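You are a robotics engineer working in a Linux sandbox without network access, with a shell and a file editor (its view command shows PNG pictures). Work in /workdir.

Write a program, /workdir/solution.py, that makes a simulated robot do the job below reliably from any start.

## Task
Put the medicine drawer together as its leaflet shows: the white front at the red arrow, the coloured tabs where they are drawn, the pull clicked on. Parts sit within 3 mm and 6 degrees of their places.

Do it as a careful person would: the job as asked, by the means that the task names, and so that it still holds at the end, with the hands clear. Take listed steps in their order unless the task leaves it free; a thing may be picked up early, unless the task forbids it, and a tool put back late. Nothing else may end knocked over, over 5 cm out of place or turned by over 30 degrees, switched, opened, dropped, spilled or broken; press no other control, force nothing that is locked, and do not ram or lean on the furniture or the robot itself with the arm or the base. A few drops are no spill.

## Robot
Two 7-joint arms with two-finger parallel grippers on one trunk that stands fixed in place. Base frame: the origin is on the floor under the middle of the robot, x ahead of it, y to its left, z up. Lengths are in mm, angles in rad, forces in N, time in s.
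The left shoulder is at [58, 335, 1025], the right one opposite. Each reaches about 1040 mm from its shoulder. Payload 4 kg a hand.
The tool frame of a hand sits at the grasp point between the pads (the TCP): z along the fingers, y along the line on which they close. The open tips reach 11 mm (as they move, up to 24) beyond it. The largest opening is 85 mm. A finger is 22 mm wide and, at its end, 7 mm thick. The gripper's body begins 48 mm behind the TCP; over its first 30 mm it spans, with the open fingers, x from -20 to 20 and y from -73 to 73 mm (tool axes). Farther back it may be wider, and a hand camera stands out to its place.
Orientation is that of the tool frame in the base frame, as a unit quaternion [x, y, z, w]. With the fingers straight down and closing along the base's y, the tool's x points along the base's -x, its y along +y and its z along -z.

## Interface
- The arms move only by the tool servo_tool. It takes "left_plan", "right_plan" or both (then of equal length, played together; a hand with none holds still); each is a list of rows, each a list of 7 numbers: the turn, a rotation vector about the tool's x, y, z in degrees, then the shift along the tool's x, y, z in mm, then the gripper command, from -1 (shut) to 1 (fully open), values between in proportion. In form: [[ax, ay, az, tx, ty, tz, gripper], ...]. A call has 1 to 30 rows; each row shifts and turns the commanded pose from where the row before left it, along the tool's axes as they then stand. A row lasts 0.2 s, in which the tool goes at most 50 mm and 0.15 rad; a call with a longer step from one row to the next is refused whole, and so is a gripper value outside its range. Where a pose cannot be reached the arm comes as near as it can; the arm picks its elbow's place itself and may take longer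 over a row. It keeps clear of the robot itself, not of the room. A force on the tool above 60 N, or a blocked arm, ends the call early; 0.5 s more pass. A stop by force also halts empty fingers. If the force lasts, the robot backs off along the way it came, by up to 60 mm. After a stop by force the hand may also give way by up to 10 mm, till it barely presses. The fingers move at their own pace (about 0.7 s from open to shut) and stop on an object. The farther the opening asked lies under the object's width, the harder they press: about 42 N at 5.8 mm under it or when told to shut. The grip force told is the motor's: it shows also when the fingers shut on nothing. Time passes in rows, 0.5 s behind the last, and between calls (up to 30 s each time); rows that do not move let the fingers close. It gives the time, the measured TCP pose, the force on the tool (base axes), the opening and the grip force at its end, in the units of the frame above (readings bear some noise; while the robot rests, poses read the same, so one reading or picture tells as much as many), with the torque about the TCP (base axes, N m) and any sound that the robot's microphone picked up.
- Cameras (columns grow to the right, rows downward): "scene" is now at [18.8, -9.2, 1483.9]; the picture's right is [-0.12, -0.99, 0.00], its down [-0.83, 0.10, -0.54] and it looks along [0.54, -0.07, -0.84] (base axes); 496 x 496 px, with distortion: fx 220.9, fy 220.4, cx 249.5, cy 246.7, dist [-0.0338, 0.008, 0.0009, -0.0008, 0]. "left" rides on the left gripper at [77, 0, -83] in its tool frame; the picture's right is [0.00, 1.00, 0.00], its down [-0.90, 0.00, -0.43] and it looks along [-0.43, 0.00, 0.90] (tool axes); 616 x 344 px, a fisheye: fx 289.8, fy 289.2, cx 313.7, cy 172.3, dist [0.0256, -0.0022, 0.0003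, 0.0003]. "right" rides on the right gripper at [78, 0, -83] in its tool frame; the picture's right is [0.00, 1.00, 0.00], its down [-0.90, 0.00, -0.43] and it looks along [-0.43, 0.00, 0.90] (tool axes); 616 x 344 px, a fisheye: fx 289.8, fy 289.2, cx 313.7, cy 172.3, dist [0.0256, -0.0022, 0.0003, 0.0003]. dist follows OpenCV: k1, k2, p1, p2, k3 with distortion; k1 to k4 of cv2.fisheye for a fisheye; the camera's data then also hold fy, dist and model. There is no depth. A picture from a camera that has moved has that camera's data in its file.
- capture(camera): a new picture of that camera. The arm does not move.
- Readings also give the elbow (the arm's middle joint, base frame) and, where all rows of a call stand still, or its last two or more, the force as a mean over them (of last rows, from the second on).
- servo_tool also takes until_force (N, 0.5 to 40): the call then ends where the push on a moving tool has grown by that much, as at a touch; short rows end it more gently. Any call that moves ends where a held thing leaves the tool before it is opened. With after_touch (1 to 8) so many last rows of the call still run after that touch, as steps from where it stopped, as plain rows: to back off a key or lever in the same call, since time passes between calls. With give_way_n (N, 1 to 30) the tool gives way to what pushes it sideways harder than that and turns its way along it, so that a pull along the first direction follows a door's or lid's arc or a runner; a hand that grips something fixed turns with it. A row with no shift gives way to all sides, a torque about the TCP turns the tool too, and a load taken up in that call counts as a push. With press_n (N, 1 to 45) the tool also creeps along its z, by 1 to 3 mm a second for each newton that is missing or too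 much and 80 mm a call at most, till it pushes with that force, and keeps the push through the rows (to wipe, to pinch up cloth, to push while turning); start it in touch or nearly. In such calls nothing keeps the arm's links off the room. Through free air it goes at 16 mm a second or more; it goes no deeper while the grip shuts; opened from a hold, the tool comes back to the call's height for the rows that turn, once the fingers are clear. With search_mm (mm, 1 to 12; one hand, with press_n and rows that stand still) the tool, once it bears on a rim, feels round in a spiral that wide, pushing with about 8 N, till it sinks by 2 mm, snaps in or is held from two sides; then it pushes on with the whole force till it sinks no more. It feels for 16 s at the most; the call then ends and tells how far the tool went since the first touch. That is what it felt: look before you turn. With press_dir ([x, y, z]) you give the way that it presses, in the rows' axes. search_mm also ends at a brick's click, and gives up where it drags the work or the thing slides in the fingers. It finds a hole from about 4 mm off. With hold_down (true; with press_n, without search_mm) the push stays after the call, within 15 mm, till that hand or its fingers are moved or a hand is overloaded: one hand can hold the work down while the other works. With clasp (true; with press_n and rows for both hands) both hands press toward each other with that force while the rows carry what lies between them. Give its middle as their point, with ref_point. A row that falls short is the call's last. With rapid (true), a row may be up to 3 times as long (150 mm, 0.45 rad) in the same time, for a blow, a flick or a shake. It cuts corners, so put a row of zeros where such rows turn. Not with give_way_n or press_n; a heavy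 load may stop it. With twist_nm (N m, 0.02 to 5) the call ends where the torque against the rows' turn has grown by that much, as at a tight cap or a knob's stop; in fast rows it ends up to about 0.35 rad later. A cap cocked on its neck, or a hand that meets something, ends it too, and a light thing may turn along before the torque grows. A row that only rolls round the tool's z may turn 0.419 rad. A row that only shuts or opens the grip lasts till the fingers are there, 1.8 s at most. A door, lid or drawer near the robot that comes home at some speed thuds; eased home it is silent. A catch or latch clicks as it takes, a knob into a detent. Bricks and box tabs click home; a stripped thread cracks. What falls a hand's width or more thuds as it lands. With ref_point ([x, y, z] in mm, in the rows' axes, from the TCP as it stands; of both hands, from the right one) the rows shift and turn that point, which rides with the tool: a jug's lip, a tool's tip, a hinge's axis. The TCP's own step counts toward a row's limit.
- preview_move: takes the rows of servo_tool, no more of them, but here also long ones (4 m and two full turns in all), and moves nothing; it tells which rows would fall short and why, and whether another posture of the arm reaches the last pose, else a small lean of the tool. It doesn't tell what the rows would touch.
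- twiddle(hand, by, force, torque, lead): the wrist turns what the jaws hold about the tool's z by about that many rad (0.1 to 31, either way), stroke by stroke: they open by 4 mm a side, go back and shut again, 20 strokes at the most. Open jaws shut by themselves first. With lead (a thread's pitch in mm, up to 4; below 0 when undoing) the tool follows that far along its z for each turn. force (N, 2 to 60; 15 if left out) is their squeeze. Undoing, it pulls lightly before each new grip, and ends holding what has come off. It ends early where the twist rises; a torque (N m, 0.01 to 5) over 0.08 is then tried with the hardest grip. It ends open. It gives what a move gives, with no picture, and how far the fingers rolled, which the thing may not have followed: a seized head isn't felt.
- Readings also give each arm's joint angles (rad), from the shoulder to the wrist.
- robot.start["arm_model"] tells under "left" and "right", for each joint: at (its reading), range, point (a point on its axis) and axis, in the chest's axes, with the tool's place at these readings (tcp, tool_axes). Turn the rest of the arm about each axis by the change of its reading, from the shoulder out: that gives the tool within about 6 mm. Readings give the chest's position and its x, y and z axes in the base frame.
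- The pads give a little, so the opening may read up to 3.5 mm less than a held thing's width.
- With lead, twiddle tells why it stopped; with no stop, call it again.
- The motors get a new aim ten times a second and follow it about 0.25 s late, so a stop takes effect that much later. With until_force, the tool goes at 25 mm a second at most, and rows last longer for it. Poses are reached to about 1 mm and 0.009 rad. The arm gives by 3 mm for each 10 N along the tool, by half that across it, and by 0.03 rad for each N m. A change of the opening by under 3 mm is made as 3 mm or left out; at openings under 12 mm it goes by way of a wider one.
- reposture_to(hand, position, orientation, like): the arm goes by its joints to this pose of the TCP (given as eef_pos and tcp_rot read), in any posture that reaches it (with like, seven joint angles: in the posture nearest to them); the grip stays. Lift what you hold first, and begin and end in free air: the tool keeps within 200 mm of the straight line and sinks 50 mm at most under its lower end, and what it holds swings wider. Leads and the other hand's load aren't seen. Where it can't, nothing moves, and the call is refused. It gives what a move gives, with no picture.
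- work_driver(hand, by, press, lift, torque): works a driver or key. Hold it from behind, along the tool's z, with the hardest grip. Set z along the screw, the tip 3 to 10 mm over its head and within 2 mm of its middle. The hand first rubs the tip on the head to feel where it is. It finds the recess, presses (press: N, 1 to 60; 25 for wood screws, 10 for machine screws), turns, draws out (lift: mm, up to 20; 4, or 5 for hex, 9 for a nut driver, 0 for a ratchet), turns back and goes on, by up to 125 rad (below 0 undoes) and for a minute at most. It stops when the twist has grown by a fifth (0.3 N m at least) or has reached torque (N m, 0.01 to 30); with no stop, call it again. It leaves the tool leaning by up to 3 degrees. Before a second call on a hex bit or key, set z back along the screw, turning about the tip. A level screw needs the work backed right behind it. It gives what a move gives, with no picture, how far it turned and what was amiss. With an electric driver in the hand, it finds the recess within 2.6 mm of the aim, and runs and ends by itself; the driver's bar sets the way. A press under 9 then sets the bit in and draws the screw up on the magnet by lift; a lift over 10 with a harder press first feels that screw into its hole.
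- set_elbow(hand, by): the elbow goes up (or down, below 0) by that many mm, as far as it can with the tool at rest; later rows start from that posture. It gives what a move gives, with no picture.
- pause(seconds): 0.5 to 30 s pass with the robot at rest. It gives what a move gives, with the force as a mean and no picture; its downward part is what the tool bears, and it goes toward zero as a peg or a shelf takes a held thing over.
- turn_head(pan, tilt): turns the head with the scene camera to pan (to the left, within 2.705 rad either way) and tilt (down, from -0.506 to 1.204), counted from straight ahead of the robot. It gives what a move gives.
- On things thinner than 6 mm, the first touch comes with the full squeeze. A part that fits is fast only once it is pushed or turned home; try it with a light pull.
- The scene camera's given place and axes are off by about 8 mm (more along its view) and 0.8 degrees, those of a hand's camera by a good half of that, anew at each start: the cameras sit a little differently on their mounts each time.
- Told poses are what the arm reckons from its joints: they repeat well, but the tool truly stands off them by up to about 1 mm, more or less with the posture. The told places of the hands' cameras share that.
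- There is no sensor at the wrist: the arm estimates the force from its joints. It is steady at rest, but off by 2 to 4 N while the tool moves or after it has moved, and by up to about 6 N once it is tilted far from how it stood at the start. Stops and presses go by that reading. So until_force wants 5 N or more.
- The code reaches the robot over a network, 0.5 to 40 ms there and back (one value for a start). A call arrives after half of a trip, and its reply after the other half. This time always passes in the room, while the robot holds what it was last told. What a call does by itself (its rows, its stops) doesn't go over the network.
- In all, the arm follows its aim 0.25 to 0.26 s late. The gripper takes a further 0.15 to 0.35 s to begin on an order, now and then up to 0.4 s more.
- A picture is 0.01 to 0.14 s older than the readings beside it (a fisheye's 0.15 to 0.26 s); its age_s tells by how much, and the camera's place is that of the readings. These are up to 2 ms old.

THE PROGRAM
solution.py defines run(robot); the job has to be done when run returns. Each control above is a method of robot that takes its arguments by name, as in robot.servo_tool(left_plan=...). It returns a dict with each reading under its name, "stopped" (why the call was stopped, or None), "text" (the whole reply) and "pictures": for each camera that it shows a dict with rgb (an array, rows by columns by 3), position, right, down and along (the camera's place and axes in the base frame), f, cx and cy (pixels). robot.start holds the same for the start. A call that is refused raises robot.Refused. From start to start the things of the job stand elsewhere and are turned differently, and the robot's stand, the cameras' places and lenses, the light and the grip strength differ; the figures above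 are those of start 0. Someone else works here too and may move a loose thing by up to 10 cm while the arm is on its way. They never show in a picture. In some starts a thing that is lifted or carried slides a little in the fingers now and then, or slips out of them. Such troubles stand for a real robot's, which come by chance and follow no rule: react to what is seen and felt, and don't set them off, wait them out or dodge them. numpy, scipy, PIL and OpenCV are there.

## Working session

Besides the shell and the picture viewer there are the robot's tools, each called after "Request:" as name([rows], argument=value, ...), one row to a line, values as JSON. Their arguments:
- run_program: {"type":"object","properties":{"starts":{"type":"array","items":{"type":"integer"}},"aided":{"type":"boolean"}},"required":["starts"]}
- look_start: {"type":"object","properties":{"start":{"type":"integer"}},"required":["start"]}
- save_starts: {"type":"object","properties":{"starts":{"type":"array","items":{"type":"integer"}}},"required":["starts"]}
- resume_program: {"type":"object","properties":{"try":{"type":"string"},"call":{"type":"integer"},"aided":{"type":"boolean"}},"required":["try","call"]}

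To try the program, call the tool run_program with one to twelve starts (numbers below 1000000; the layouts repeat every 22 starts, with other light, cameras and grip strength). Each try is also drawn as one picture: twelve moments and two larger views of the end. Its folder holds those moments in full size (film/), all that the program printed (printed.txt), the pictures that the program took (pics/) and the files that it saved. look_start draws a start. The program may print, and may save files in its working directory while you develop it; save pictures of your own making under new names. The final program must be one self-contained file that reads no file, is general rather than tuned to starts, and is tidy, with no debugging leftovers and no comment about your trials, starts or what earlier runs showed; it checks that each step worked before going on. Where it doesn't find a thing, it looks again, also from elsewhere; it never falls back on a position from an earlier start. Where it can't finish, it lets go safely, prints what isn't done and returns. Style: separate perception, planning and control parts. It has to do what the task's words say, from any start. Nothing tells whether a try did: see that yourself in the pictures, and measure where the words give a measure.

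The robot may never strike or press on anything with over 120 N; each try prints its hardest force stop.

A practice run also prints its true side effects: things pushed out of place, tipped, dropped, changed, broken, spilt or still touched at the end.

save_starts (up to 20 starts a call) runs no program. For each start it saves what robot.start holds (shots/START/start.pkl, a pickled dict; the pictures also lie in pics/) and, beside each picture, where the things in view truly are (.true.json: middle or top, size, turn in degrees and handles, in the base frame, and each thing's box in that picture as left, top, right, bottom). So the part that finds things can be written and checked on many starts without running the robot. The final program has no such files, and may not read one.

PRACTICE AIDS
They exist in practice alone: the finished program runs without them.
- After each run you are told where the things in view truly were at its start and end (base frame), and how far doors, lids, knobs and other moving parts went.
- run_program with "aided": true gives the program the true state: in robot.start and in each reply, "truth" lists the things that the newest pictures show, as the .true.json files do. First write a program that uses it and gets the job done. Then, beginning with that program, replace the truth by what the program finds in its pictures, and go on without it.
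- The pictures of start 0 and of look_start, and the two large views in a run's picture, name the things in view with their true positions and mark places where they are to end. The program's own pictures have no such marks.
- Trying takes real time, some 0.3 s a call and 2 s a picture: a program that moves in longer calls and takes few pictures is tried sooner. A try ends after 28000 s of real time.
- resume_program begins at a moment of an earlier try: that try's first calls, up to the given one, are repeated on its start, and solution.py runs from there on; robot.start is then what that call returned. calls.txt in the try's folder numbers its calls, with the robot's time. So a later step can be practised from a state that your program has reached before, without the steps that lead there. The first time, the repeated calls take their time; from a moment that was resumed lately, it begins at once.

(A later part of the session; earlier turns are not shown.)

```bash
cd /workdir && cat src/30_perception.py src/32_search.py
```

```text
# ----------------------------------------------------------------------------
# Perception
# ----------------------------------------------------------------------------
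class View:
    """A picture with its lens and its camera's pose."""

    def __init__(self, picture, name, mount=None, hands=()):
        self.name = name
        self.rgb = picture["rgb"].astype(np.float32)
        self.smooth = cv2.GaussianBlur(self.rgb, (0, 0), 0.7)
        axes = np.array([picture["right"], picture["down"], picture["along"]], float).T
        self.told = pose(picture["position"], Rotation.from_matrix(axes).as_matrix())
        self.mount = np.eye(4) if mount is None else mount      # the camera's error on its hand
        self.error = np.eye(4)                                  # the arm's error at this pose
        self.focal = np.array([picture["f"], picture.get("fy", picture["f"])])
        self.centre = np.array([picture["cx"], picture["cy"]])
        self.dist = np.array(picture["dist"], float)
        self.fisheye = picture.get("model") == "fisheye"
        self.hands = list(hands)                                # (boxes, pose) that may hide things

    @property
    def T(self):
        return self.told @ self.mount @ self.error

    def pixels(self, local):
        """Pixels of points given in the camera's frame."""
        k = self.dist
        xy = local[..., :2]
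        if self.fisheye:
            r = np.linalg.norm(xy, axis=-1, keepdims=True) + 1e-9
            t = np.arctan2(r, local[..., 2:])
            t2 = t * t
            xy = xy / r * t * (1 + t2 * (k[0] + t2 * (k[1] + t2 * (k[2] + t2 * k[3]))))
        else:
            xy = xy / np.maximum(local[..., 2:], 1.0)
            r2 = np.minimum((xy * xy).sum(-1, keepdims=True), 4.0)
            tangent = k[[3, 2]]
            xy = (xy * (1 + r2 * (k[0] + r2 * (k[1] + r2 * k[4])))
                  + 2 * xy * (xy @ tangent)[..., None] + r2 * tangent)
        return xy * self.focal + self.centre

    def project(self, points):
        return self.pixels(carry(inverse(self.T), points))

    def inside(self, pixels, margin=5):
        size = np.array(self.rgb.shape[1::-1])
        return ((pixels > margin) & (pixels < size - 1 - margin)).all(-1)

    def sample(self, pixels, image=None):
        """Colours at an array of pixels with two leading axes."""
        pixels = pixels.astype(np.float32)
        return cv2.remap(self.smooth if image is None else image, pixels[..., 0], pixels[..., 1],
                         cv2.INTER_LINEAR, borderMode=cv2.BORDER_REPLICATE)

    def sees(self, points, bodies=()):
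        """Which points lie in the picture and are not hidden by a hand or body."""
        eye = self.T[:3, 3]
        seen = self.inside(self.project(points)) & ((points - eye) @ self.T[:3, 2] > 10)
        seen[seen] = in_sight(eye, points[seen], self.hands + [body.thing for body in bodies])
        return seen

    def reached(self, T):
        """The pose to command for a pose that this view shows, given the arm's error here."""
        return pose(carry(self.told @ self.mount @ inverse(self.T), T[:3, 3]), T[:3, :3])

    def rays(self):
        """The direction in which each pixel of a hand's fisheye looks."""
        rows, columns = np.indices(self.rgb.shape[:2])
        xy = (np.stack([columns, rows], axis=-1) - self.centre) / self.focal
        angles = np.linspace(0, 1.6, 200)
        spread = self.pixels(np.c_[np.sin(angles), 0 * angles, np.cos(angles)])[:, 0]
        angle = np.interp(length(xy), (spread - self.centre[0]) / self.focal[0], angles)[..., None]
        return np.concatenate([unit(xy) * np.sin(angle), np.cos(angle)], axis=-1) @ self.T[:3, :3].T

    def render(self, bodies):
        """For each pixel the distance to the nearest body and its index; -1 for a hand or nothing."""
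        rays = self.rays().reshape(-1, 3)
        depth, label = np.full(len(rays), np.inf), np.full(len(rays), -1)
        things = [(i, *body.thing) for i, body in enumerate(bodies)] + [(-1, *hand) for hand in self.hands]
        for i, boxes, T in things:
            eye, local = carry(inverse(T), self.T[:3, 3]), rays @ T[:3, :3]
            outline = np.array([[boxes[:, 0].min(0), boxes[:, 1].max(0)]])
            index = np.flatnonzero(cast(outline, eye, local) < depth)
            distance = cast(boxes, eye, local[index])
            nearer = distance < depth[index]
            depth[index[nearer]], label[index[nearer]] = distance[nearer], i
        return depth.reshape(self.rgb.shape[:2]), label.reshape(self.rgb.shape[:2])


class Edges:
    """The edge samples of one body that one view shows."""

    def __init__(self, view, body, bodies):
        self.view, self.body = view, body
        seen = view.sees(carry(body.T, body.shape.points), bodies)
        self.points, self.directions = body.shape.points[seen], body.shape.directions[seen]
        self.room = np.full(len(self.points), np.inf)           # pixels to the next edge beside it

    def keep(self, which):
        self.points, self.directions, self.room = self.points[which], self.directions[which], self.room[which]

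    def locate(self):
        """Pixels of the samples, and the edges' normals there."""
        T = inverse(self.view.T) @ self.body.T
        pixels = self.view.pixels(carry(T, self.points))
        along = unit(self.view.pixels(carry(T, self.points + 0.5 * self.directions)) - pixels)
        return pixels, np.c_[-along[:, 1], along[:, 0]]

    def profiles(self, reach):
        """How fast the colour changes across each edge, every half pixel up to reach."""
        pixels, normals = self.locate()
        offsets = np.arange(-reach - 1, reach + 1.01, 0.5)
        line = pixels[:, None] + offsets[:, None] * normals[:, None]
        along = 1.2 * np.c_[normals[:, 1], -normals[:, 0]][:, None]
        colour = sum(self.view.sample(line + s * along) for s in (-1, 0, 1)) / 3
        change = np.linalg.norm(colour[:, 2:] - colour[:, :-2], axis=2)
        return offsets[1:-1], change

    def match(self, reach):
        """Finds in the picture the edge that belongs to each sample."""
        pixels, self.normals = self.locate()
        offsets, change = self.profiles(reach)
        inner = change[:, 1:-1]
        peaks = (inner >= change[:, :-2]) & (inner > change[:, 2:])
        peaks &= np.abs(offsets[1:-1]) <= 0.55 * self.room[:, None]
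        score = peaks * np.sqrt(inner) * np.exp(-(offsets[1:-1] / reach) ** 2)
        i, j = np.arange(len(pixels)), score.argmax(1) + 1
        a, b, c = change[i, j - 1], change[i, j], change[i, j + 1]
        found = score.max(1) > 0
        self.offsets = np.where(found, offsets[j] + 0.25 * (a - c) / np.minimum(a - 2 * b + c, -1e-6), reach)
        self.targets = pixels + self.offsets[:, None] * self.normals
        self.weights = found * np.clip((b - 3) / 12, 0, 1)

    def slopes(self):
        """Misses in pixels, and their slopes by a step of the view, the body or one of its bases."""
        local = carry(inverse(self.view.T) @ self.body.T, self.points)
        pixels = self.view.pixels(local)
        g = np.stack([((self.view.pixels(local + 0.01 * e) - pixels) * self.normals).sum(1) / 0.01
                      for e in np.eye(3)], axis=1)
        slopes = {self.view: -np.c_[g, np.radians(np.cross(local, g))]}
        slopes[self.view.name] = slopes[self.view]
        for body in self.body.chain:
            T = inverse(body.T) @ self.view.T
            along = g @ T[:3, :3].T
            slopes[body] = np.c_[along, np.radians(np.cross(carry(T, local), along))]
        return ((pixels - self.targets) * self.normals).sum(1), slopes


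def visible_edges(view, bodies, wanted=None):
    """Edges of the wanted bodies in a view, without those that blur into a nearer one."""
    sets = [e for e in (Edges(view, body, bodies) for body in bodies) if len(e.points)]
    if not sets:
        return []
    pixels, normals = (np.vstack(v) for v in zip(*(e.locate() for e in sets)))
    depth = np.concatenate([np.linalg.norm(carry(e.body.T, e.points) - view.T[:3, 3], axis=1) for e in sets])
    pairs = cKDTree(pixels).query_pairs(8, output_type="ndarray")
    i, j = np.vstack([pairs, pairs[:, ::-1]]).T
    gap = np.abs(((pixels[i] - pixels[j]) * normals[i]).sum(1))
    beside = (gap > 0.4) & (np.abs((normals[i] * normals[j]).sum(1)) > 0.9)
    blurred = (gap < 2.2) & (depth[j] > depth[i] + 12)
    room = np.full(len(pixels), np.inf)
    np.minimum.at(room, i[beside & ~blurred], gap[beside & ~blurred])
    for e, own in zip(sets, np.split(room, np.cumsum([len(e.points) for e in sets]))):
        e.room = own
        e.keep(own > 2.2)
    return [e for e in sets if len(e.points) and (wanted is None or e.body in wanted)]


class Unknown:
    """A pose that a fit may change in place, held to its first value by a spread."""

    def __init__(self, T, spread):
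        self.T, self.first = T, T.copy()
        self.stiffness = 1 / np.square(np.asarray(spread, float))


ARM_ERROR = (0.8, 0.8, 0.8, 0.2, 0.2, 0.2)
MOUNT_ERROR = (5, 5, 8, 0.6, 0.6, 0.6)
PIXEL_NOISE = 1.5


def fit(views, bodies, free, reaches=(2.5, 2, 1.5), arm_error=ARM_ERROR, mounts=False, wanted=None):
    """Moves the cameras and the free bodies {body: spread} till the edges meet the pictures."""
    unknowns = {body: Unknown(body.local, spread) for body, spread in free.items()}
    for view in views:
        unknowns[view] = Unknown(view.error, arm_error)
        unknowns[view].first = np.eye(4)
        if mounts:
            unknowns[view.name] = Unknown(view.mount, MOUNT_ERROR)
    column = {key: slice(6 * i, 6 * i + 6) for i, key in enumerate(unknowns)}
    size = 6 * len(unknowns)
    for reach in reaches:
        sets = [e for view in views for e in visible_edges(view, bodies, wanted)]
        for e in sets:
            e.match(reach)
        for scale in (reach / 2, reach / 3, reach / 4):
            H, g = np.zeros((size, size)), np.zeros(size)
            for key, unknown in unknowns.items():
                H[column[key], column[key]] = np.diag(unknown.stiffness)
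                g[column[key]] = unknown.stiffness * difference(unknown.first, unknown.T)
            for e in sets:
                miss, slopes = e.slopes()
                J = np.zeros((len(miss), size))
                for key, slope in slopes.items():
                    if key in column:
                        J[:, column[key]] = slope
                weight = e.weights / (1 + (miss / scale) ** 2) / PIXEL_NOISE ** 2
                H += J.T @ (J * weight[:, None])
                g += J.T @ (weight * miss)
            step = -np.linalg.solve(H, g)
            for key, unknown in unknowns.items():
                unknown.T[:] = unknown.T @ motion(step[column[key]])


def edge_votes(views, bodies, wanted):
    """For each visible edge sample of the wanted bodies, from 0 to 1, how well the pictures confirm it."""
    votes = [np.zeros(0)]
    for e in (e for view in views for e in visible_edges(view, bodies, wanted)):
        e.match(2)
        votes.append((np.abs(e.offsets) < 0.8) * e.weights)
    return np.concatenate(votes)


def support(views, bodies, wanted):
    votes = edge_votes(views, bodies, wanted)
    return votes.sum() / max(len(votes), 20)


def nudge(mover, views, bodies, wanted, steps):
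    """Gives a body or view that one of many small steps which puts the edges on most contrast."""
    score = np.zeros(len(steps))
    for e in (e for view in views for e in visible_edges(view, bodies, wanted)):
        e.match(1)
        shifts = e.slopes()[1][mover] @ steps.T
        offsets, change = e.profiles(int(min(np.abs(shifts).max(), 60)) + 2)
        index = np.clip(np.rint((shifts - offsets[0]) * 2).astype(int), 0, len(offsets) - 1)
        score += np.take_along_axis(np.sqrt(np.minimum(change, 40)), index, axis=1).sum(0)
    reach = np.abs(steps).max(0) + 1e-9
    score *= 1 - 0.03 * np.square(steps / reach).sum(1)
    T = mover.error if isinstance(mover, View) else mover.local
    T[:] = T @ motion(steps[score.argmax()])


def plan_picture(view, frame, xs, ys):
    """The view's colours on a grid in the x-y plane of a frame, and where it shows them."""
    points = carry(frame, np.stack(np.meshgrid(xs, ys, [0.0], indexing="ij"), axis=-1)[:, :, 0])
    pixels = view.project(points)
    return view.sample(pixels), view.inside(pixels, 1)


def find_board(view):
    """The kit's rough pose from the head camera: a green board with a pale carcass on it."""
    cell, best = 6.0, (0.0, None)
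    xs, ys = np.arange(-210, 190, cell), np.arange(-350, 350, cell)
    u, v = np.meshgrid(xs, ys, indexing="ij")
    template = ((np.abs(u + 10) < 160) & (np.abs(v) < 310)).astype(np.float32)
    template[(np.abs(u - 15) < 125) & (np.abs(v) < 82)] = 0
    template[(u > -140) & (np.abs(v - 205) < 75)] *= 0.35
    template = (template - template.mean()) / (template.var() * template.size)
    wide_x, wide_y = np.arange(-500, 500, cell), np.arange(-900, 900, cell)
    for height in np.arange(630, 880, 30):
        for yaw in np.arange(-30, 31, 5):
            frame = pose((700, 0, height), turn(yaw * Z))
            colour, shown = plan_picture(view, frame, wide_x, wide_y)
            red, green, _ = np.moveaxis(colour + 1, -1, 0)
            greenness = (np.clip(np.log(green / red) / 0.3, 0, 1) * shown).astype(np.float32)
            scores = cv2.matchTemplate(greenness, template, cv2.TM_CCORR)
            i, j = np.unravel_index(scores.argmax(), scores.shape)
            if scores[i, j] > best[0]:
                best = scores[i, j], frame @ pose((wide_x[i] - xs[0], wide_y[j] - ys[0], 0))
    return best


# Colours as log(red / green), log(blue / green) and log(brightness), each less the board's; then their spreads.
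TINTS = {
    "green": ((0.0, 0.0, -0.1), (0.06, 0.035, 0.4)),
    "wood": ((0.49, -0.11, 0.35), (0.05, 0.055, 0.6)),
    "brown": ((0.55, -0.19, 0.1), (0.06, 0.09, 0.5)),
    "table": ((0.33, 0.17, 0.95), (0.035, 0.035, 0.3)),
    "white": ((0.34, 0.14, 0.9), (0.045, 0.045, 0.45)),
    "cream": ((0.36, 0.03, 0.85), (0.045, 0.045, 0.4)),
    "grey": ((0.30, 0.19, 0.45), (0.045, 0.05, 0.45)),
    "red": ((1.4, 0.11, 0.1), (0.25, 0.08, 0.45)),
    "yellow": ((0.52, -1.25, 0.45), (0.07, 0.28, 0.45)),
    "blue": ((-0.2, 0.7, 0.2), (0.12, 0.12, 0.45)),
    "teal": ((-0.68, 0.21, 0.1), (0.2, 0.05, 0.45)),
}


def tints(rgb):
    logs = np.log(rgb + 8)
    return np.stack([logs[..., 0] - logs[..., 1], logs[..., 2] - logs[..., 1], logs.mean(-1)], axis=-1)


def unlikeness(tint, colour):
    mean, spread = TINTS[colour]
    return np.minimum(np.square((tint - mean) / spread).sum(-1), 14).astype(np.float32)


class Evidence:
    """How much more each pixel of a view looks like a part than like what is known to be there."""

    def __init__(self, view, part, others):
        self.view, self.shape = view, part.shape
        depth, label = view.render(others)
        colours = np.array([body.colour for body in others] + [""])[label]
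        tint = tints(view.smooth)
        if (colours == "green").any():
            tint -= np.median(tint[colours == "green"], axis=0)
        known = np.full(label.shape, 14.0)
        for colour in set(colours.ravel()) - {""}:
            there = cv2.dilate((colours == colour).astype(np.uint8), np.ones((3, 3))) > 0
            known[there] = np.minimum(known[there], unlikeness(tint[there], colour))
        own = unlikeness(tint, part.colour)
        odds = np.clip((known - own) / 8, -1, 1) - 0.25 * (own > 12)
        self.odds = (np.maximum(odds, -1) * (label >= 0)).astype(np.float32)
        self.depth = np.where(label >= 0, depth, 0).astype(np.float32)
        self.blurred = functools.cache(lambda blur: cv2.GaussianBlur(self.odds, (0, 0), blur))

    def at(self, local, odds):
        """The odds at points in the camera's frame, and whether the points are in view."""
        pixels = self.view.pixels(local)
        shown = self.view.inside(pixels, 0) & (length(local) < self.view.sample(pixels, self.depth) + 3)
        return self.view.sample(pixels, odds) * shown, shown

    def cover(self, poses, blur):
        """The odds summed over the part's outline, in square mm, roughly for each of many poses."""
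        points, areas = self.shape.skin
        relative = (inverse(self.view.T) @ poses).astype(np.float32)
        sight = (unit(inverse(relative)[:, :3, 3] - self.shape.middle) @ SIGHTS.T).argmax(1)
        return (self.at(carry(relative, points), self.blurred(blur))[0] * areas[sight]).sum(1)

    def about(self, T):
        """The odds of the pixels in the part's outline at one pose, and of those around it."""
        pixels = self.view.project(carry(T, self.shape.points))
        low, high = np.maximum([pixels.min(0) - 10, pixels.max(0) + 11], 0).astype(int)
        crop = np.s_[low[1]:high[1], low[0]:high[0]]
        rays = self.view.rays()[crop].reshape(-1, 3) @ T[:3, :3]
        distance = cast(self.shape.boxes, carry(inverse(T), self.view.T[:3, 3]), rays)
        within, odds = distance < self.depth[crop].ravel() + 1.5, self.odds[crop].ravel()
        return odds[within], odds[~within]


def overlap(evidence, T):
    """How well the part's outline at a pose and the pixels that look like it agree, from 0 to 1."""
    within, around = map(np.concatenate, zip(*(e.about(T) for e in evidence)))
    agreeing = np.maximum(within, 0).sum()
    return agreeing / (agreeing + np.maximum(-within, 0).sum() + around[around > 0.5].sum() + 20)


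def likely_points(evidence, frame, low, high):
    """The points in a box of a frame where the views agree that the part is."""
    axes = [np.arange(a, b, 5.0) for a, b in zip(low, high)]
    points = carry(frame, np.stack(np.meshgrid(*axes), axis=-1).reshape(len(axes[1]), -1, 3))
    total = votes = 0
    for e in evidence:
        odds, shown = e.at(carry(inverse(e.view.T), points), cv2.dilate(e.blurred(1.0), np.ones((3, 3))))
        total, votes = total + odds, votes + (odds > 0.3)
    return points[(total > 0.6) & (votes >= 2)], total[(total > 0.6) & (votes >= 2)]


def likely_poses(evidence, points, weights, obstacles, count=4):
    """The poses that cover most of the evidence, climbed to from random ones about the points."""
    shape, random = evidence[0].shape, np.random.default_rng(0)
    middle = pose(shape.middle)

    def score(centred, blur, solid=True):
        poses = centred.reshape(-1, 4, 4) @ inverse(middle)
        cover = np.maximum(sum(e.cover(poses, blur) for e in evidence), 0) + 1
        sunk = np.maximum(-clearance(shape.boxes, poses, obstacles, 0.1) - 1.5, 0) if solid else 0
        return (cover * np.exp(-sunk / 8)).reshape(centred.shape[:-2])

    faces = Rotation.create_group("O").as_matrix()[random.integers(24, size=5000)]
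    askew = random.normal(size=(5000, 3)) * random.choice([0, 10, 30], size=(5000, 1))
    R = turn(random.uniform(0, 360, (5000, 1)) * Z) @ turn(askew) @ faces
    chosen = random.choice(len(points), (5000, 2), p=weights ** 2 / (weights ** 2).sum())
    a, b = points[chosen[:, 0]], points[chosen[:, 1]]
    centred = pose(np.where(length(a - b)[:, None] < shape.size.max(), (a + b) / 2, a), R)
    centred = centred[np.argsort(-score(centred, 3.0, False))[:48]]
    for scale in np.geomspace(10, 1, 14):
        steps = random.normal(size=(len(centred), 30, 6)) * (random.random((len(centred), 30, 6)) < 0.5)
        steps *= scale * np.r_[np.full(3, 0.7), 60 / np.maximum(length(shape.size * (1 - np.eye(3))), 30)]
        steps[:, 0] = 0
        tried = centred[:, None] @ motion(steps.reshape(-1, 6)).reshape(len(centred), -1, 4, 4)
        scores = score(tried, 2.0 if scale > 4 else 1.0)
        order = np.argsort(-scores.max(1))[:max(12, int(0.85 * len(centred)))]
        centred = tried[order, scores.argmax(1)[order]]
    alike, kept = [S @ F for S in shape.lookalikes() for F in shape.symmetries], []
    for T in centred @ inverse(middle):
        if not any(near(K @ F @ middle, T @ middle, 6, 12) for K in kept for F in alike):
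            kept.append(T)
    return kept[:count]
```

```bash
cd /workdir && cat src/35_scene.py src/40_control.py dev/hooks.py
```

```text
# Spreads of what a fit may change: shifts along, then turns about the body's x, y and z.
FLAT = 0.01
ON_TABLE = (30, 30, 30, FLAT, FLAT, 5)
ON_BOARD = (3, 3, FLAT, FLAT, FLAT, 2)
IN_STAND = (0.5, 3, 0.3, 0.2, 2, 0.4)
LOOSE = (3, 3, 3, 6, 6, 6)
SEATED = (0.3, 0.3, 0.15, 0.1, 0.4, 0.2)
STEADY = (0.3, 0.3, 0.3, 0.05, 0.05, 0.05)
RESTING = (0.5, 0.5, 0.5, 0.7, 0.7, 0.7)
PUT_IN = (0.5, 1.0, 2, 1, 1, 0.5)
BETWEEN_PADS = (2, 1, 2, 1, 2, 1)
SHAKE = grid({0: (4, 0.5), 1: (4, 0.5), 2: (2, 1)})
SLIDES = grid({0: (7.2, 0.8), 1: (1.6, 0.8), 2: (7.2, 0.8), 4: (6, 1.2)})


class Scene:
    """What is where: the board with its stands, the carcass and the parts."""

    def __init__(self, T):
        self.board = Body("board", BOARD, T, colour="green")
        self.carcass = Body("carcass", CARCASS, np.eye(4), self.board, "wood")
        self.stands, self.table, self.beside, *self.aprons = (
            Body("fixture", shape, np.eye(4), self.board, "brown" if shape is STANDS else "table")
            for shape in (STANDS, TABLE, BESIDE, *APRONS))
        self.parts = {name: Body(name, shape, home, self.board, colour)
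                      for name, (shape, colour, home) in PARTS.items()}
        self.missing = set()        # parts that are not where they were believed to be
        self.strayed = set()        # parts that have lain loose, so that they may be turned over

    @property
    def level(self):
        return self.board.T[2, 3]

    def bodies(self, *but):
        known = [self.board, self.stands, self.carcass, *self.parts.values()]
        return [body for body in known if body not in but and not self.missing.intersection(body.chain)]

    def obstacles(self, *but):
        return self.bodies(*but) + [self.table, self.beside]

    def on(self, base, *but):
        return [body for body in self.bodies(*but) if base in body.chain]

    def lock(self, views, base, *but):
        """Sets the views right by the edges of a base and of what rests on it; board and carcass may have slid a little."""
        wanted = self.on(base, *but)
        for view in views:
            nudge(view, [view], self.bodies(), wanted, SHAKE)
        fit(views, self.bodies(), dict.fromkeys({base, self.carcass}, ON_BOARD), wanted=wanted)

    def follow(self, views, base):
        """Searches for the board or the carcass if its edges are not where they were."""
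        def agreement():
            return support(views, self.bodies(), [base, self.stands] if base is self.board else self.on(base))

        best = agreement(), base.local.copy()
        for reaches in ((12,), (40, 6), (100, 25, 6)):
            if best[0] > 0.55:
                break
            base.put(best[1], base.base)
            for reach in reaches:
                angle = min(reach / 2, 12)
                nudge(base, views, self.bodies(), self.on(base),
                      grid({0: (reach, reach / 12), 1: (reach, reach / 12), 5: (angle, angle / 6)}))
            fit(views, self.bodies(), {base: ON_BOARD}, (4, 3, 2), STEADY, wanted=self.on(base))
            note("follow", base.name, best[0], agreement(), difference(best[1], base.local))
            if agreement() > best[0] + 0.1:
                best = agreement(), base.local.copy()
        base.put(best[1], base.base)

    def lock_on_all(self, views):
        """Sets the views right by everything, after finding how far the board and the carcass have slid."""
        self.lock(views, self.board)
        self.follow(views, self.board)
        self.follow(views, self.carcass)
        self.lock(views, self.board)

    def slide(self, views, part):
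        """Fits a part that lies loose by sliding and turning it on what bears it."""
        carrier = Body("carrier", None, pose(part.middle))
        part.put_at(part.T, carrier)
        fit(views, self.bodies(), {carrier: ON_BOARD}, arm_error=STEADY, wanted=self.bodies())
        part.put_at(part.T, self.board)

    def confirm(self, view, part):
        """Sets a view right and tells whether it shows a part where it was."""
        self.lock([view], self.board)
        if part in self.strayed:
            self.slide([view], part)
        else:
            fit([view], self.bodies(), {part: IN_STAND})
        return self.shows([view], part)

    def in_fingers(self, views, part, tips, base):
        """Measures against a base a part that may have slid or tipped between the tips; returns its edge support."""
        self.lock(views, base)
        local, wanted, results = inverse(tips) @ part.T, self.on(base) + [part], []
        for step in np.r_[np.zeros((1, 6)), grid({3: (12, 12), 4: (24, 12)}), grid({0: (12, 12), 2: (12, 12)})]:
            pads = Body("pads", None, tips @ motion(step))
            part.put(local, pads)
            nudge(pads, views, self.bodies(), [part], SLIDES)
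            fit(views, self.bodies(), {pads: BETWEEN_PADS}, wanted=wanted)
            results.append((support(views, self.bodies(), [part]), part.T))
            if results[-1][0] > 0.55:
                break
        note("in fingers", [r[0] for r in results])
        edges, T = max(results, key=lambda result: result[0])
        part.put(T)
        free = {**dict.fromkeys(self.on(self.carcass), SEATED), self.carcass: ON_BOARD, part: RESTING}
        fit(views, self.bodies(), free, (2, 1.5), wanted=wanted)
        return edges

    def in_place(self, views, part, place, heights):
        """Measures a part that was let go at about one of some heights over its place; returns its edge support."""
        results = []
        for height in heights:
            part.put(place.local @ pose(height * Z), place.base)
            nudge(part, views, self.bodies(), [part], grid({1: (2, 1), 2: (2.5, 0.5)}))
            fit(views, self.bodies(), {part: PUT_IN}, wanted=self.on(self.carcass))
            results.append((support(views, self.bodies(), [part]), part.local))
        note("in place", [r[0] for r in results])
        edges, local = max(results, key=lambda result: result[0])
        part.put(local, place.base)
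        return edges

    def evidence(self, views, part, apron=0):
        return [Evidence(view, part, self.bodies(part) + [self.aprons[apron]]) for view in views]

    def shows(self, views, part):
        """Whether the views show a part where it is believed to be."""
        edges = support(views, self.bodies(), [part])
        colours = overlap(self.evidence(views, part, 1), part.T) if edges < 0.6 else 1.0
        note("shows", part.name, edges, colours)
        return edges + colours / 2 > 0.68

    def best_of(self, views, part, poses, evidence=()):
        """Fits a part from each of some poses and leaves it at the best; returns its edge support."""
        bodies, base, results = self.bodies(part) + [part], part.base, []
        for T in poses:
            part.put(T)
            fit(views, bodies, {part: LOOSE}, (3, 2, 1.5), STEADY, wanted=[part])
            votes = edge_votes(views, bodies, [part])
            colours = sum(e.about(part.T)[0].sum() for e in evidence)
            sunk = max(-clearance(part.shape.boxes, part.T, self.bodies(part))[0] - 2, 0)
            results.append(((votes - 0.4).sum() + colours / 8 - 20 * sunk, votes.sum() / max(len(votes), 20), part.T))
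        note("best of", [r[0] for r in results], [r[1] for r in results])
        _, edges, T = max(results, key=lambda result: result[0])
        part.put(inverse(base.T) @ T if base else T, base)
        return edges

    def find(self, views, part, apron=0, about=None):
        """Searches the views for a part in any pose, on an apron or about a point."""
        evidence, obstacles = self.evidence(views, part, apron), self.bodies(part) + [self.table]
        shape = self.aprons[apron].shape
        low, high = np.r_[shape.low[:2], -9], np.r_[shape.high[:2], 110]
        if about is not None:
            middle, radius = carry(inverse(self.board.T), about), part.shape.size.max() / 2 + 20
            low, high = np.maximum(low, middle - radius), np.minimum(high, middle + radius)
        points, weights = likely_points(evidence, self.board.T, low, high)
        for _ in range(3):
            if len(points) < 5:
                break
            poses = likely_poses(evidence, points, weights, obstacles)
            turned = [poses[0] @ F for F in part.shape.lookalikes()[1:]]
            edges = self.best_of(views, part, poses + turned, evidence)
            colours, gap = overlap(evidence, part.T), clearance(part.shape.boxes, part.T, obstacles)[0]
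            note("FIND", part.name, len(points), edges, colours, gap, difference(self.board.T, part.T))
            if edges + colours / 2 > 0.6 and colours > 0.3 and abs(gap) < 4:
                part.put_at(part.T, self.board)
                self.missing.discard(part)
                self.strayed.add(part)
                return True
            elsewhere = length(points - part.middle) > part.shape.size.max() / 2 + 10
            points, weights = points[elsewhere], weights[elsewhere]
        return False

    def rest(self, views, part):
        """Lays a found part onto what bears it."""
        up = max(np.r_[part.T[:3, :3].T, -part.T[:3, :3].T], key=lambda axis: axis[2])
        if angle_between(up, Z) * part.shape.size.max() < 220:
            part.put_at(turned_about(part.T, part.middle, unit(np.cross(up, Z)) * angle_between(up, Z)), self.board)
        lifts = np.arange(-5, 2.05, 0.1)
        core = part.shape.boxes + np.array([[0.3], [-0.3]])
        free = clearance(core, shifted(part.T, lifts[:, None] * Z), self.bodies(part) + [self.table]) > 0
        note("rest", angle_between(up, Z), lifts[free][:1])
        if free.any() and not free.all():
            part.put_at(shifted(part.T, (lifts[free][0] + 0.25) * Z), self.board)
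            self.slide(views, part)


# ----------------------------------------------------------------------------
# Control
# ----------------------------------------------------------------------------
OPEN = 85.0
UPPER_ARM, FOREARM, WRIST = 421.0, 314.4, 309.5     # the last from the wrist's centre to the TCP
REACH = 733.5                                       # from the shoulder to the wrist's centre
ELBOW_OUT = np.radians(10)
EASY_POSTURE = [-0.55, 0.2, 0.0, 1.8, -0.45, 1.1, 1.5]
CAMERA = np.array([77.5, 0, -83])
CAMERA_SLANT = 25.5


def hand_axes(heading, tilt=0.0):
    """Fingers down, the camera's side toward heading, the fingers swung that way by tilt."""
    return turn(heading * Z) @ turn(-tilt * Y) @ np.diag([1.0, -1.0, -1.0])


def heading_and_swing(R):
    """Splits a hand's axes into a heading and the swing that takes it off the vertical."""
    swing = unit(np.cross(-Z, R[:, 2])) * angle_between(-Z, R[:, 2])
    side = turn(-swing) @ R[:, 0]
    return np.degrees(np.arctan2(side[1], side[0])), swing


def tip_reach(width):
    """How far the finger tips reach beyond the TCP at an opening."""
    return 11 + 0.96 * (np.sqrt(57.5 ** 2 - (width / 2 - 5.5) ** 2) - 44)


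def hand_boxes(width, spare=0.0, margin=0.0, sweep=0.0):
    """The room that the hand takes while it opens from width by spare and draws back by sweep."""
    a, b, tip = width / 2, min(width + spare, OPEN) / 2, tip_reach(width)
    links, knuckles = max(b + 33, b / 2 + 47), max(b + 33, 63)
    boxes = np.array(both_sides(-11, 11, a, b + 7, tip - 38, tip)
                     + both_sides(-8, 8, a, b + 14, tip - 38, tip - 5)
                     + both_sides(-14, 14, a, b + 22, tip - 50, tip - 37)
                     + both_sides(-14, 14, a, b + 33, tip - 60, tip - 42)
                     + [box(-20, 20, -links, links, tip - 72, tip - 52),
                        box(-20, 20, -knuckles, knuckles, -92, tip - 70),
                        box(-38, 38, -43, 43, -142, -86), box(-47, 47, -47, 47, -355, -142),
                        box(-58, -30, -20, 20, -128, -78), box(30, 88, -46, 46, -180, -138),
                        box(30, 97, -18, 18, -120, -66)])                      # the last is the camera
    return boxes + [[-margin, -margin, -sweep], [margin, margin, 0]]


class Arm:
    """One arm: what it can reach, and its moves along straight lines."""

    def __init__(self, rig, name):
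        self.rig, self.name = rig, name
        self.side = 1 if name == "left" else -1
        model = rig.readings["arm_model"][name]
        chest = pose(rig.readings["chest position"], np.array(rig.readings["chest axes"], float).T)
        self.shoulder = carry(chest, [*model["point"][0][:2], model["point"][1][2]])
        self.mount = np.eye(4)
        self.opening = OPEN

    def read(self, key):
        return np.array(self.rig.readings[f"{self.name}_{key}"], float)

    @property
    def other(self):
        return self.rig.right if self is self.rig.left else self.rig.left

    @property
    def T(self):
        return pose(self.read("eef_pos"), Rotation.from_quat(self.read("tcp_rot")).as_matrix())

    @property
    def width(self):
        return float(self.read("width"))

    def holds(self, width):
        """Whether the shut fingers have something about that wide between them."""
        return self.opening == 0 and abs(self.width - width) < min(0.5 * width, 4.0)

    def forearm(self, poses):
        """At poses of the TCP: the wrist's centre, the forearm's direction and the way that the elbow bends."""
        wrist = carry(poses, -WRIST * Z)
        along = unit(wrist - self.shoulder)
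        up = unit(Z - along * along[..., 2:])
        bulge = np.cos(ELBOW_OUT) * up + np.sin(ELBOW_OUT) * self.side * np.cross(up, along)
        span = np.clip(length(wrist - self.shoulder), 150, REACH)[..., None]
        foot = (UPPER_ARM ** 2 - FOREARM ** 2 + span ** 2) / (2 * span)
        fore = unit((span - foot) * along - np.sqrt(UPPER_ARM ** 2 - foot ** 2) * bulge)
        return wrist, fore, unit(fore * dot(fore, bulge)[..., None] - bulge)

    def joints(self, poses):
        """The arm's stretch and the wrist's twist, bend and roll at poses of the TCP."""
        wrist, fore, inward = self.forearm(poses)
        x, y, z = np.moveaxis(poses[..., :3, :3], -1, 0)
        twist = np.degrees(np.arctan2(dot(z, np.cross(fore, inward)), dot(z, inward)))
        roll = np.degrees(np.arctan2(-dot(fore, y), dot(fore, x)))
        return length(wrist - self.shoulder), twist, angle_between(fore, z), roll

    def spine(self, poses):
        """Points along the arm from the elbow to the gripper's body."""
        wrist, fore, _ = self.forearm(poses)
        return np.stack([wrist - d * fore for d in np.linspace(FOREARM, 0, 6)]
                        + [wrist + d * poses[..., :3, 2] for d in (50, 100)], axis=-2)

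    def from_other(self, poses, other_poses):
        """The room between this arm's links and the other's."""
        between = self.spine(poses)[..., None, :] - self.other.spine(other_poses)[..., None, :, :]
        return length(between).min((-1, -2)) - 130

    def slacks(self, poses):
        """How far each joint is from its end or from where the wrist would flip over."""
        stretch, twist, bend, roll = self.joints(poses)
        return np.stack([6 * (REACH - stretch), (stretch - 330) / 2, 140 - np.abs(twist),
                         2 * (114 - bend), 2 * (bend - 16), 170 - np.abs(roll)], axis=-1)

    def strain(self, poses):
        """The cost of poses: near 0 where they are easy, infinite where they are out of reach."""
        slacks = self.slacks(poses)
        return np.where(slacks.min(-1) > 0, np.exp(-np.abs(slacks)[..., None] / (20, 9)).dot((1, 4)).sum(-1), np.inf)

    def leaned(self, poses, pivot=None, limit=REACH - 8):
        """The poses, leaned about their TCP or a pivot as little as it takes to be reached."""
        pivot = poses[..., :3, 3] if pivot is None else pivot
        wrist, shoulder = carry(poses, -WRIST * Z) - pivot, self.shoulder - pivot
        r, d = length(wrist), length(shoulder)
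        allowed = np.degrees(np.arccos(np.clip((r * r + d * d - limit ** 2) / (2 * r * d), -1, 1)))
        lean = np.maximum(angle_between(wrist, shoulder) - allowed, 0)
        return turned_about(poses, pivot, unit(np.cross(wrist, shoulder)) * lean[..., None])

    def line(self, start, target, step):
        """Poses a row apart on a straight line, turning the way round that the wrist can."""
        (h0, s0), (h1, s1) = heading_and_swing(start[:3, :3]), heading_and_swing(target[:3, :3])
        shift, short = target[:3, 3] - start[:3, 3], (h1 - h0 + 180) % 360 - 180
        for spin in (short, short - 360 * np.sign(short)):
            angle = np.hypot(1.1 * spin, 1.2 * length(s1 - s0))
            count = int(max(1, np.ceil(length(shift) / step), np.ceil(angle / 7)))
            t = np.arange(1, count + 1)[:, None] / count
            poses = pose(start[:3, 3] + t * shift, turn(s0 + t * (s1 - s0)) @ hand_axes(h0 + t * spin))
            if abs(short) < 20 or np.abs(np.diff(self.joints(np.r_[[start], poses])[3])).max() < 180:
                break
        return list(poses)

    def path(self, targets, step=40.0, start=None):
        """Poses a row apart from here through the targets, with a row of rest at each corner."""
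        poses = [self.T if start is None else start]
        for target in targets:
            if not near(poses[-1], target, 0.01, 0.01):
                poses += poses[-1:] * (len(poses) > 1) + self.line(poses[-1], target, step)
        return np.array(poses)

    def row(self, step=np.zeros(6)):
        return [float(v) for v in (*step[3:], *step[:3], 2 * self.opening / OPEN - 1)]

    def rows(self, path, rest=0):
        return [self.row(difference(a, b)) for a, b in zip(path, path[1:])] + [self.row()] * rest

    def move(self, *targets, step=40.0, rest=0, **options):
        """Goes through the targets; returns why it was stopped, if it was."""
        return self.rig.play({self: self.rows(self.path(targets, step), rest)}, **options)

    def reposture(self, T):
        """Goes by the joints to a pose, with the elbow up and the wrist unwound; free air only."""
        self.rig.call("reposture_to", hand=self.name, position=T[:3, 3].tolist(), like=EASY_POSTURE,
                      orientation=Rotation.from_matrix(T[:3, :3]).as_quat().tolist())
        note("reposture", self.read("joint angles"), self.joints(T), difference(T, self.T))

    def settle(self, T, close=0.3, tries=2, rest=0):
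        """Gets the hand's readings onto a pose; a small hop gets over the servo's dead band."""
        for _ in range(tries):
            if length((T - self.T)[:2, 3]) < close and near(self.T, T, 0.8, 0.3):
                break
            self.move(shifted(T, 2 * Z), T, step=15, rest=rest)

    def grip(self, opening):
        """Sets the fingers and waits till they stand."""
        self.opening = float(np.clip(opening, 0, OPEN))
        self.rig.play({self: [self.row()] * 2})

    def press_down(self, force, rows=8):
        """Pushes straight down for a while; returns what was heard."""
        way = [float(v) for v in -self.T[2, :3]]
        self.rig.play({self: [self.row()] * rows}, press_n=float(force), press_dir=way)


class Rig:
    """The robot: its two arms, its cameras and its latest readings."""

    def __init__(self, robot):
        self.robot, self.readings = robot, dict(robot.start)
        self.left, self.right = Arm(self, "left"), Arm(self, "right")
        self.arms = (self.left, self.right)
        self.heard = ""

    def call(self, name, **arguments):
        try:
            reply = getattr(self.robot, name)(**arguments)
        except self.robot.Refused as refusal:
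            raise Trouble(f"the robot refused a move: {refusal}") from refusal
        self.readings.update(reply)
        return reply

    def play(self, plans, **options):
        """Plays the rows {arm: rows} together; returns why they were stopped, if they were."""
        count = max(len(rows) for rows in plans.values())
        plans = {arm: rows + [arm.row()] * (count - len(rows)) for arm, rows in plans.items()}
        for first in range(0, count, 30):
            rows = {f"{arm.name}_plan": rows[first:first + 30] for arm, rows in plans.items()}
            reply = self.call("servo_tool", **rows, **options)
            self.heard += reply["text"]
            if "left the tool" in str(reply["stopped"]):
                note("DROP at", [a.T[:3, 3] for a in plans])
                raise Trouble("the part slipped out of the fingers")
            if reply["stopped"]:
                return str(reply["stopped"])
        return None

    def travel(self, paths, rest=0):
        """Moves the arms along their paths {arm: poses} through free air; they have to arrive."""
        stopped = self.play({arm: arm.rows(path, rest) for arm, path in paths.items()})
        for arm, path in paths.items():
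            if not stopped and not near(arm.T, path[-1], 3, 1.5) and near(arm.T, path[-1], 40, 20):
                note("short of", difference(arm.T, path[-1]))
                stopped = arm.move(path[-1], step=15, rest=rest)
            if not near(arm.T, path[-1], 6, 3):
                note("NOT THERE", difference(arm.T, path[-1]), arm.read("joint angles"), arm.slacks(path[-1]))
                raise Trouble(f"the {arm.name} hand did not get to its place ({stopped or 'out of reach'})")

    def look(self, arm=None):
        """A view from an arm's camera, or from the head's."""
        name = arm.name if arm else "scene"
        picture = self.call("capture", camera=name)["pictures"][name]
        hands = [(hand_boxes(a.width, margin=1.5)[:-1 if a is arm else None], a.T @ pose(Z)) for a in self.arms]
        return View(picture, name, arm.mount if arm else None, hands)




# ---- dev hooks
import pickle as _pk, traceback as _tb
np.set_printoptions(precision=2, suppress=True, linewidth=220, legacy='1.25')
_st = {'n': 0, 'rig': None, 'calls': 0}
def _fmt(a):
    if isinstance(a, (float, np.floating)): return '%.2f' % a
    if isinstance(a, (list, tuple)): return '[' + ' '.join(_fmt(b) for b in a) + ']'
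    if isinstance(a, np.ndarray): return _fmt([float(b) for b in a.ravel()]) if a.ndim else '%.2f' % a
    return str(a)[:int(300)]
def note(*a):
    with open('log.txt', 'a') as f: print('%6.1f' % (_st['rig'].readings['clock'] if _st['rig'] else 0), *[_fmt(b) for b in a], file=f)
def overlay(view, bodies, s=2):
    im = np.clip((view.rgb[..., ::-1] / 255) ** 0.85 * 255, 0, 255).astype(np.uint8)
    im = cv2.resize(im, None, fx=s, fy=s, interpolation=cv2.INTER_CUBIC)
    for e in visible_edges(view, bodies):
        e.match(2); px, _ = e.locate()
        for p, o, w in zip((px + 0.5) * s - 0.5, e.offsets, e.weights):
            cv2.circle(im, (int(p[0] * 8), int(p[1] * 8)), 5, (255, 0, 255) if abs(o) < 0.8 and w > 0.2 else (0, 0, 255), -1, cv2.LINE_AA, 3)
    return im
def show(tag, views, bodies):
    _st['n'] += 1
    rec = dict(views=[{k: (v.astype(np.uint8) if k == 'rgb' else v) for k, v in w.__dict__.items() if k != 'smooth'} for w in views], bodies={b.name: b.T for b in bodies if b.name != 'fixture'})
    _pk.dump(rec, open('v%03d_%s.pkl' % (_st['n'], tag), 'wb')); note('  [v%03d_%s]' % (_st['n'], tag))
_init = Rig.__init__
def _init2(self, robot):
    if _STATE: robot.start.setdefault('arm_model', _STATE['arm_model'])
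    _init(self, robot); _st['rig'] = self
Rig.__init__ = _init2
_call = Rig.call
def _call2(self, name, **k):
    r = _call(self, name, **k); _st['calls'] += 1
    odd = [l for l in r['text'].split('\n') if l.strip() != 'taken' and not any(l.startswith(p) for p in ('clock', 'left_', 'right_', 'chest', 'head', 'pictures', 'left joints', 'right joints', 'capture taken'))]
    if odd: note('    >', name, ' | '.join(odd))
    return r
Rig.call = _call2
_run = run
def run(robot):
    try: _run(robot)
    except Exception: open('log.txt','a').write(_tb.format_exc()[-1200:]); print(_tb.format_exc()[-200:])
_STATE = None
def describe(h):
    g=h.grasp; return '%s w%.1f tip%s z%s x%s'%(h.arm.name[0],h.width,_fmt(carry(g,tip_reach(h.width)*Z).round(0)),_fmt(g[:3,2]),_fmt(g[:3,0].round(1)))
def checkpoint(job):
    S = job.scene; B = [S.board, S.carcass, *S.parts.values()]
    rec = dict(bodies={b.name: (b.local.tolist(), b.base.name if b.base else None) if not b.base or b.base in B else (b.T.tolist(), None) for b in B}, missing=[b.name for b in S.missing], strayed=[b.name for b in S.strayed], mounts=[a.mount.tolist() for a in job.rig.arms], openings=[a.opening for a in job.rig.arms], arm_model=job.rig.readings['arm_model'])
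    _pk.dump(rec, open('state_%d.pkl' % _st['calls'], 'wb')); note('checkpoint at call', _st['calls'])
def restore(job):
    if _STATE is None: return False
    job.set_up(np.array(_STATE['bodies']['board'][0])); S = job.scene
    B = {b.name: b for b in [S.board, S.carcass, *S.parts.values()]}
    for n, (l, b) in _STATE['bodies'].items(): B[n].put(np.array(l), B.get(b))
    if not S.carcass.base: S.carcass.put_at(S.carcass.T, S.board)
    S.missing.update(B[n] for n in _STATE['missing']); S.strayed.update(B[n] for n in _STATE['strayed'])
    for a, m, o in zip(job.rig.arms, _STATE['mounts'], _STATE['openings']): a.mount[:] = m; a.opening = o
    return True
```

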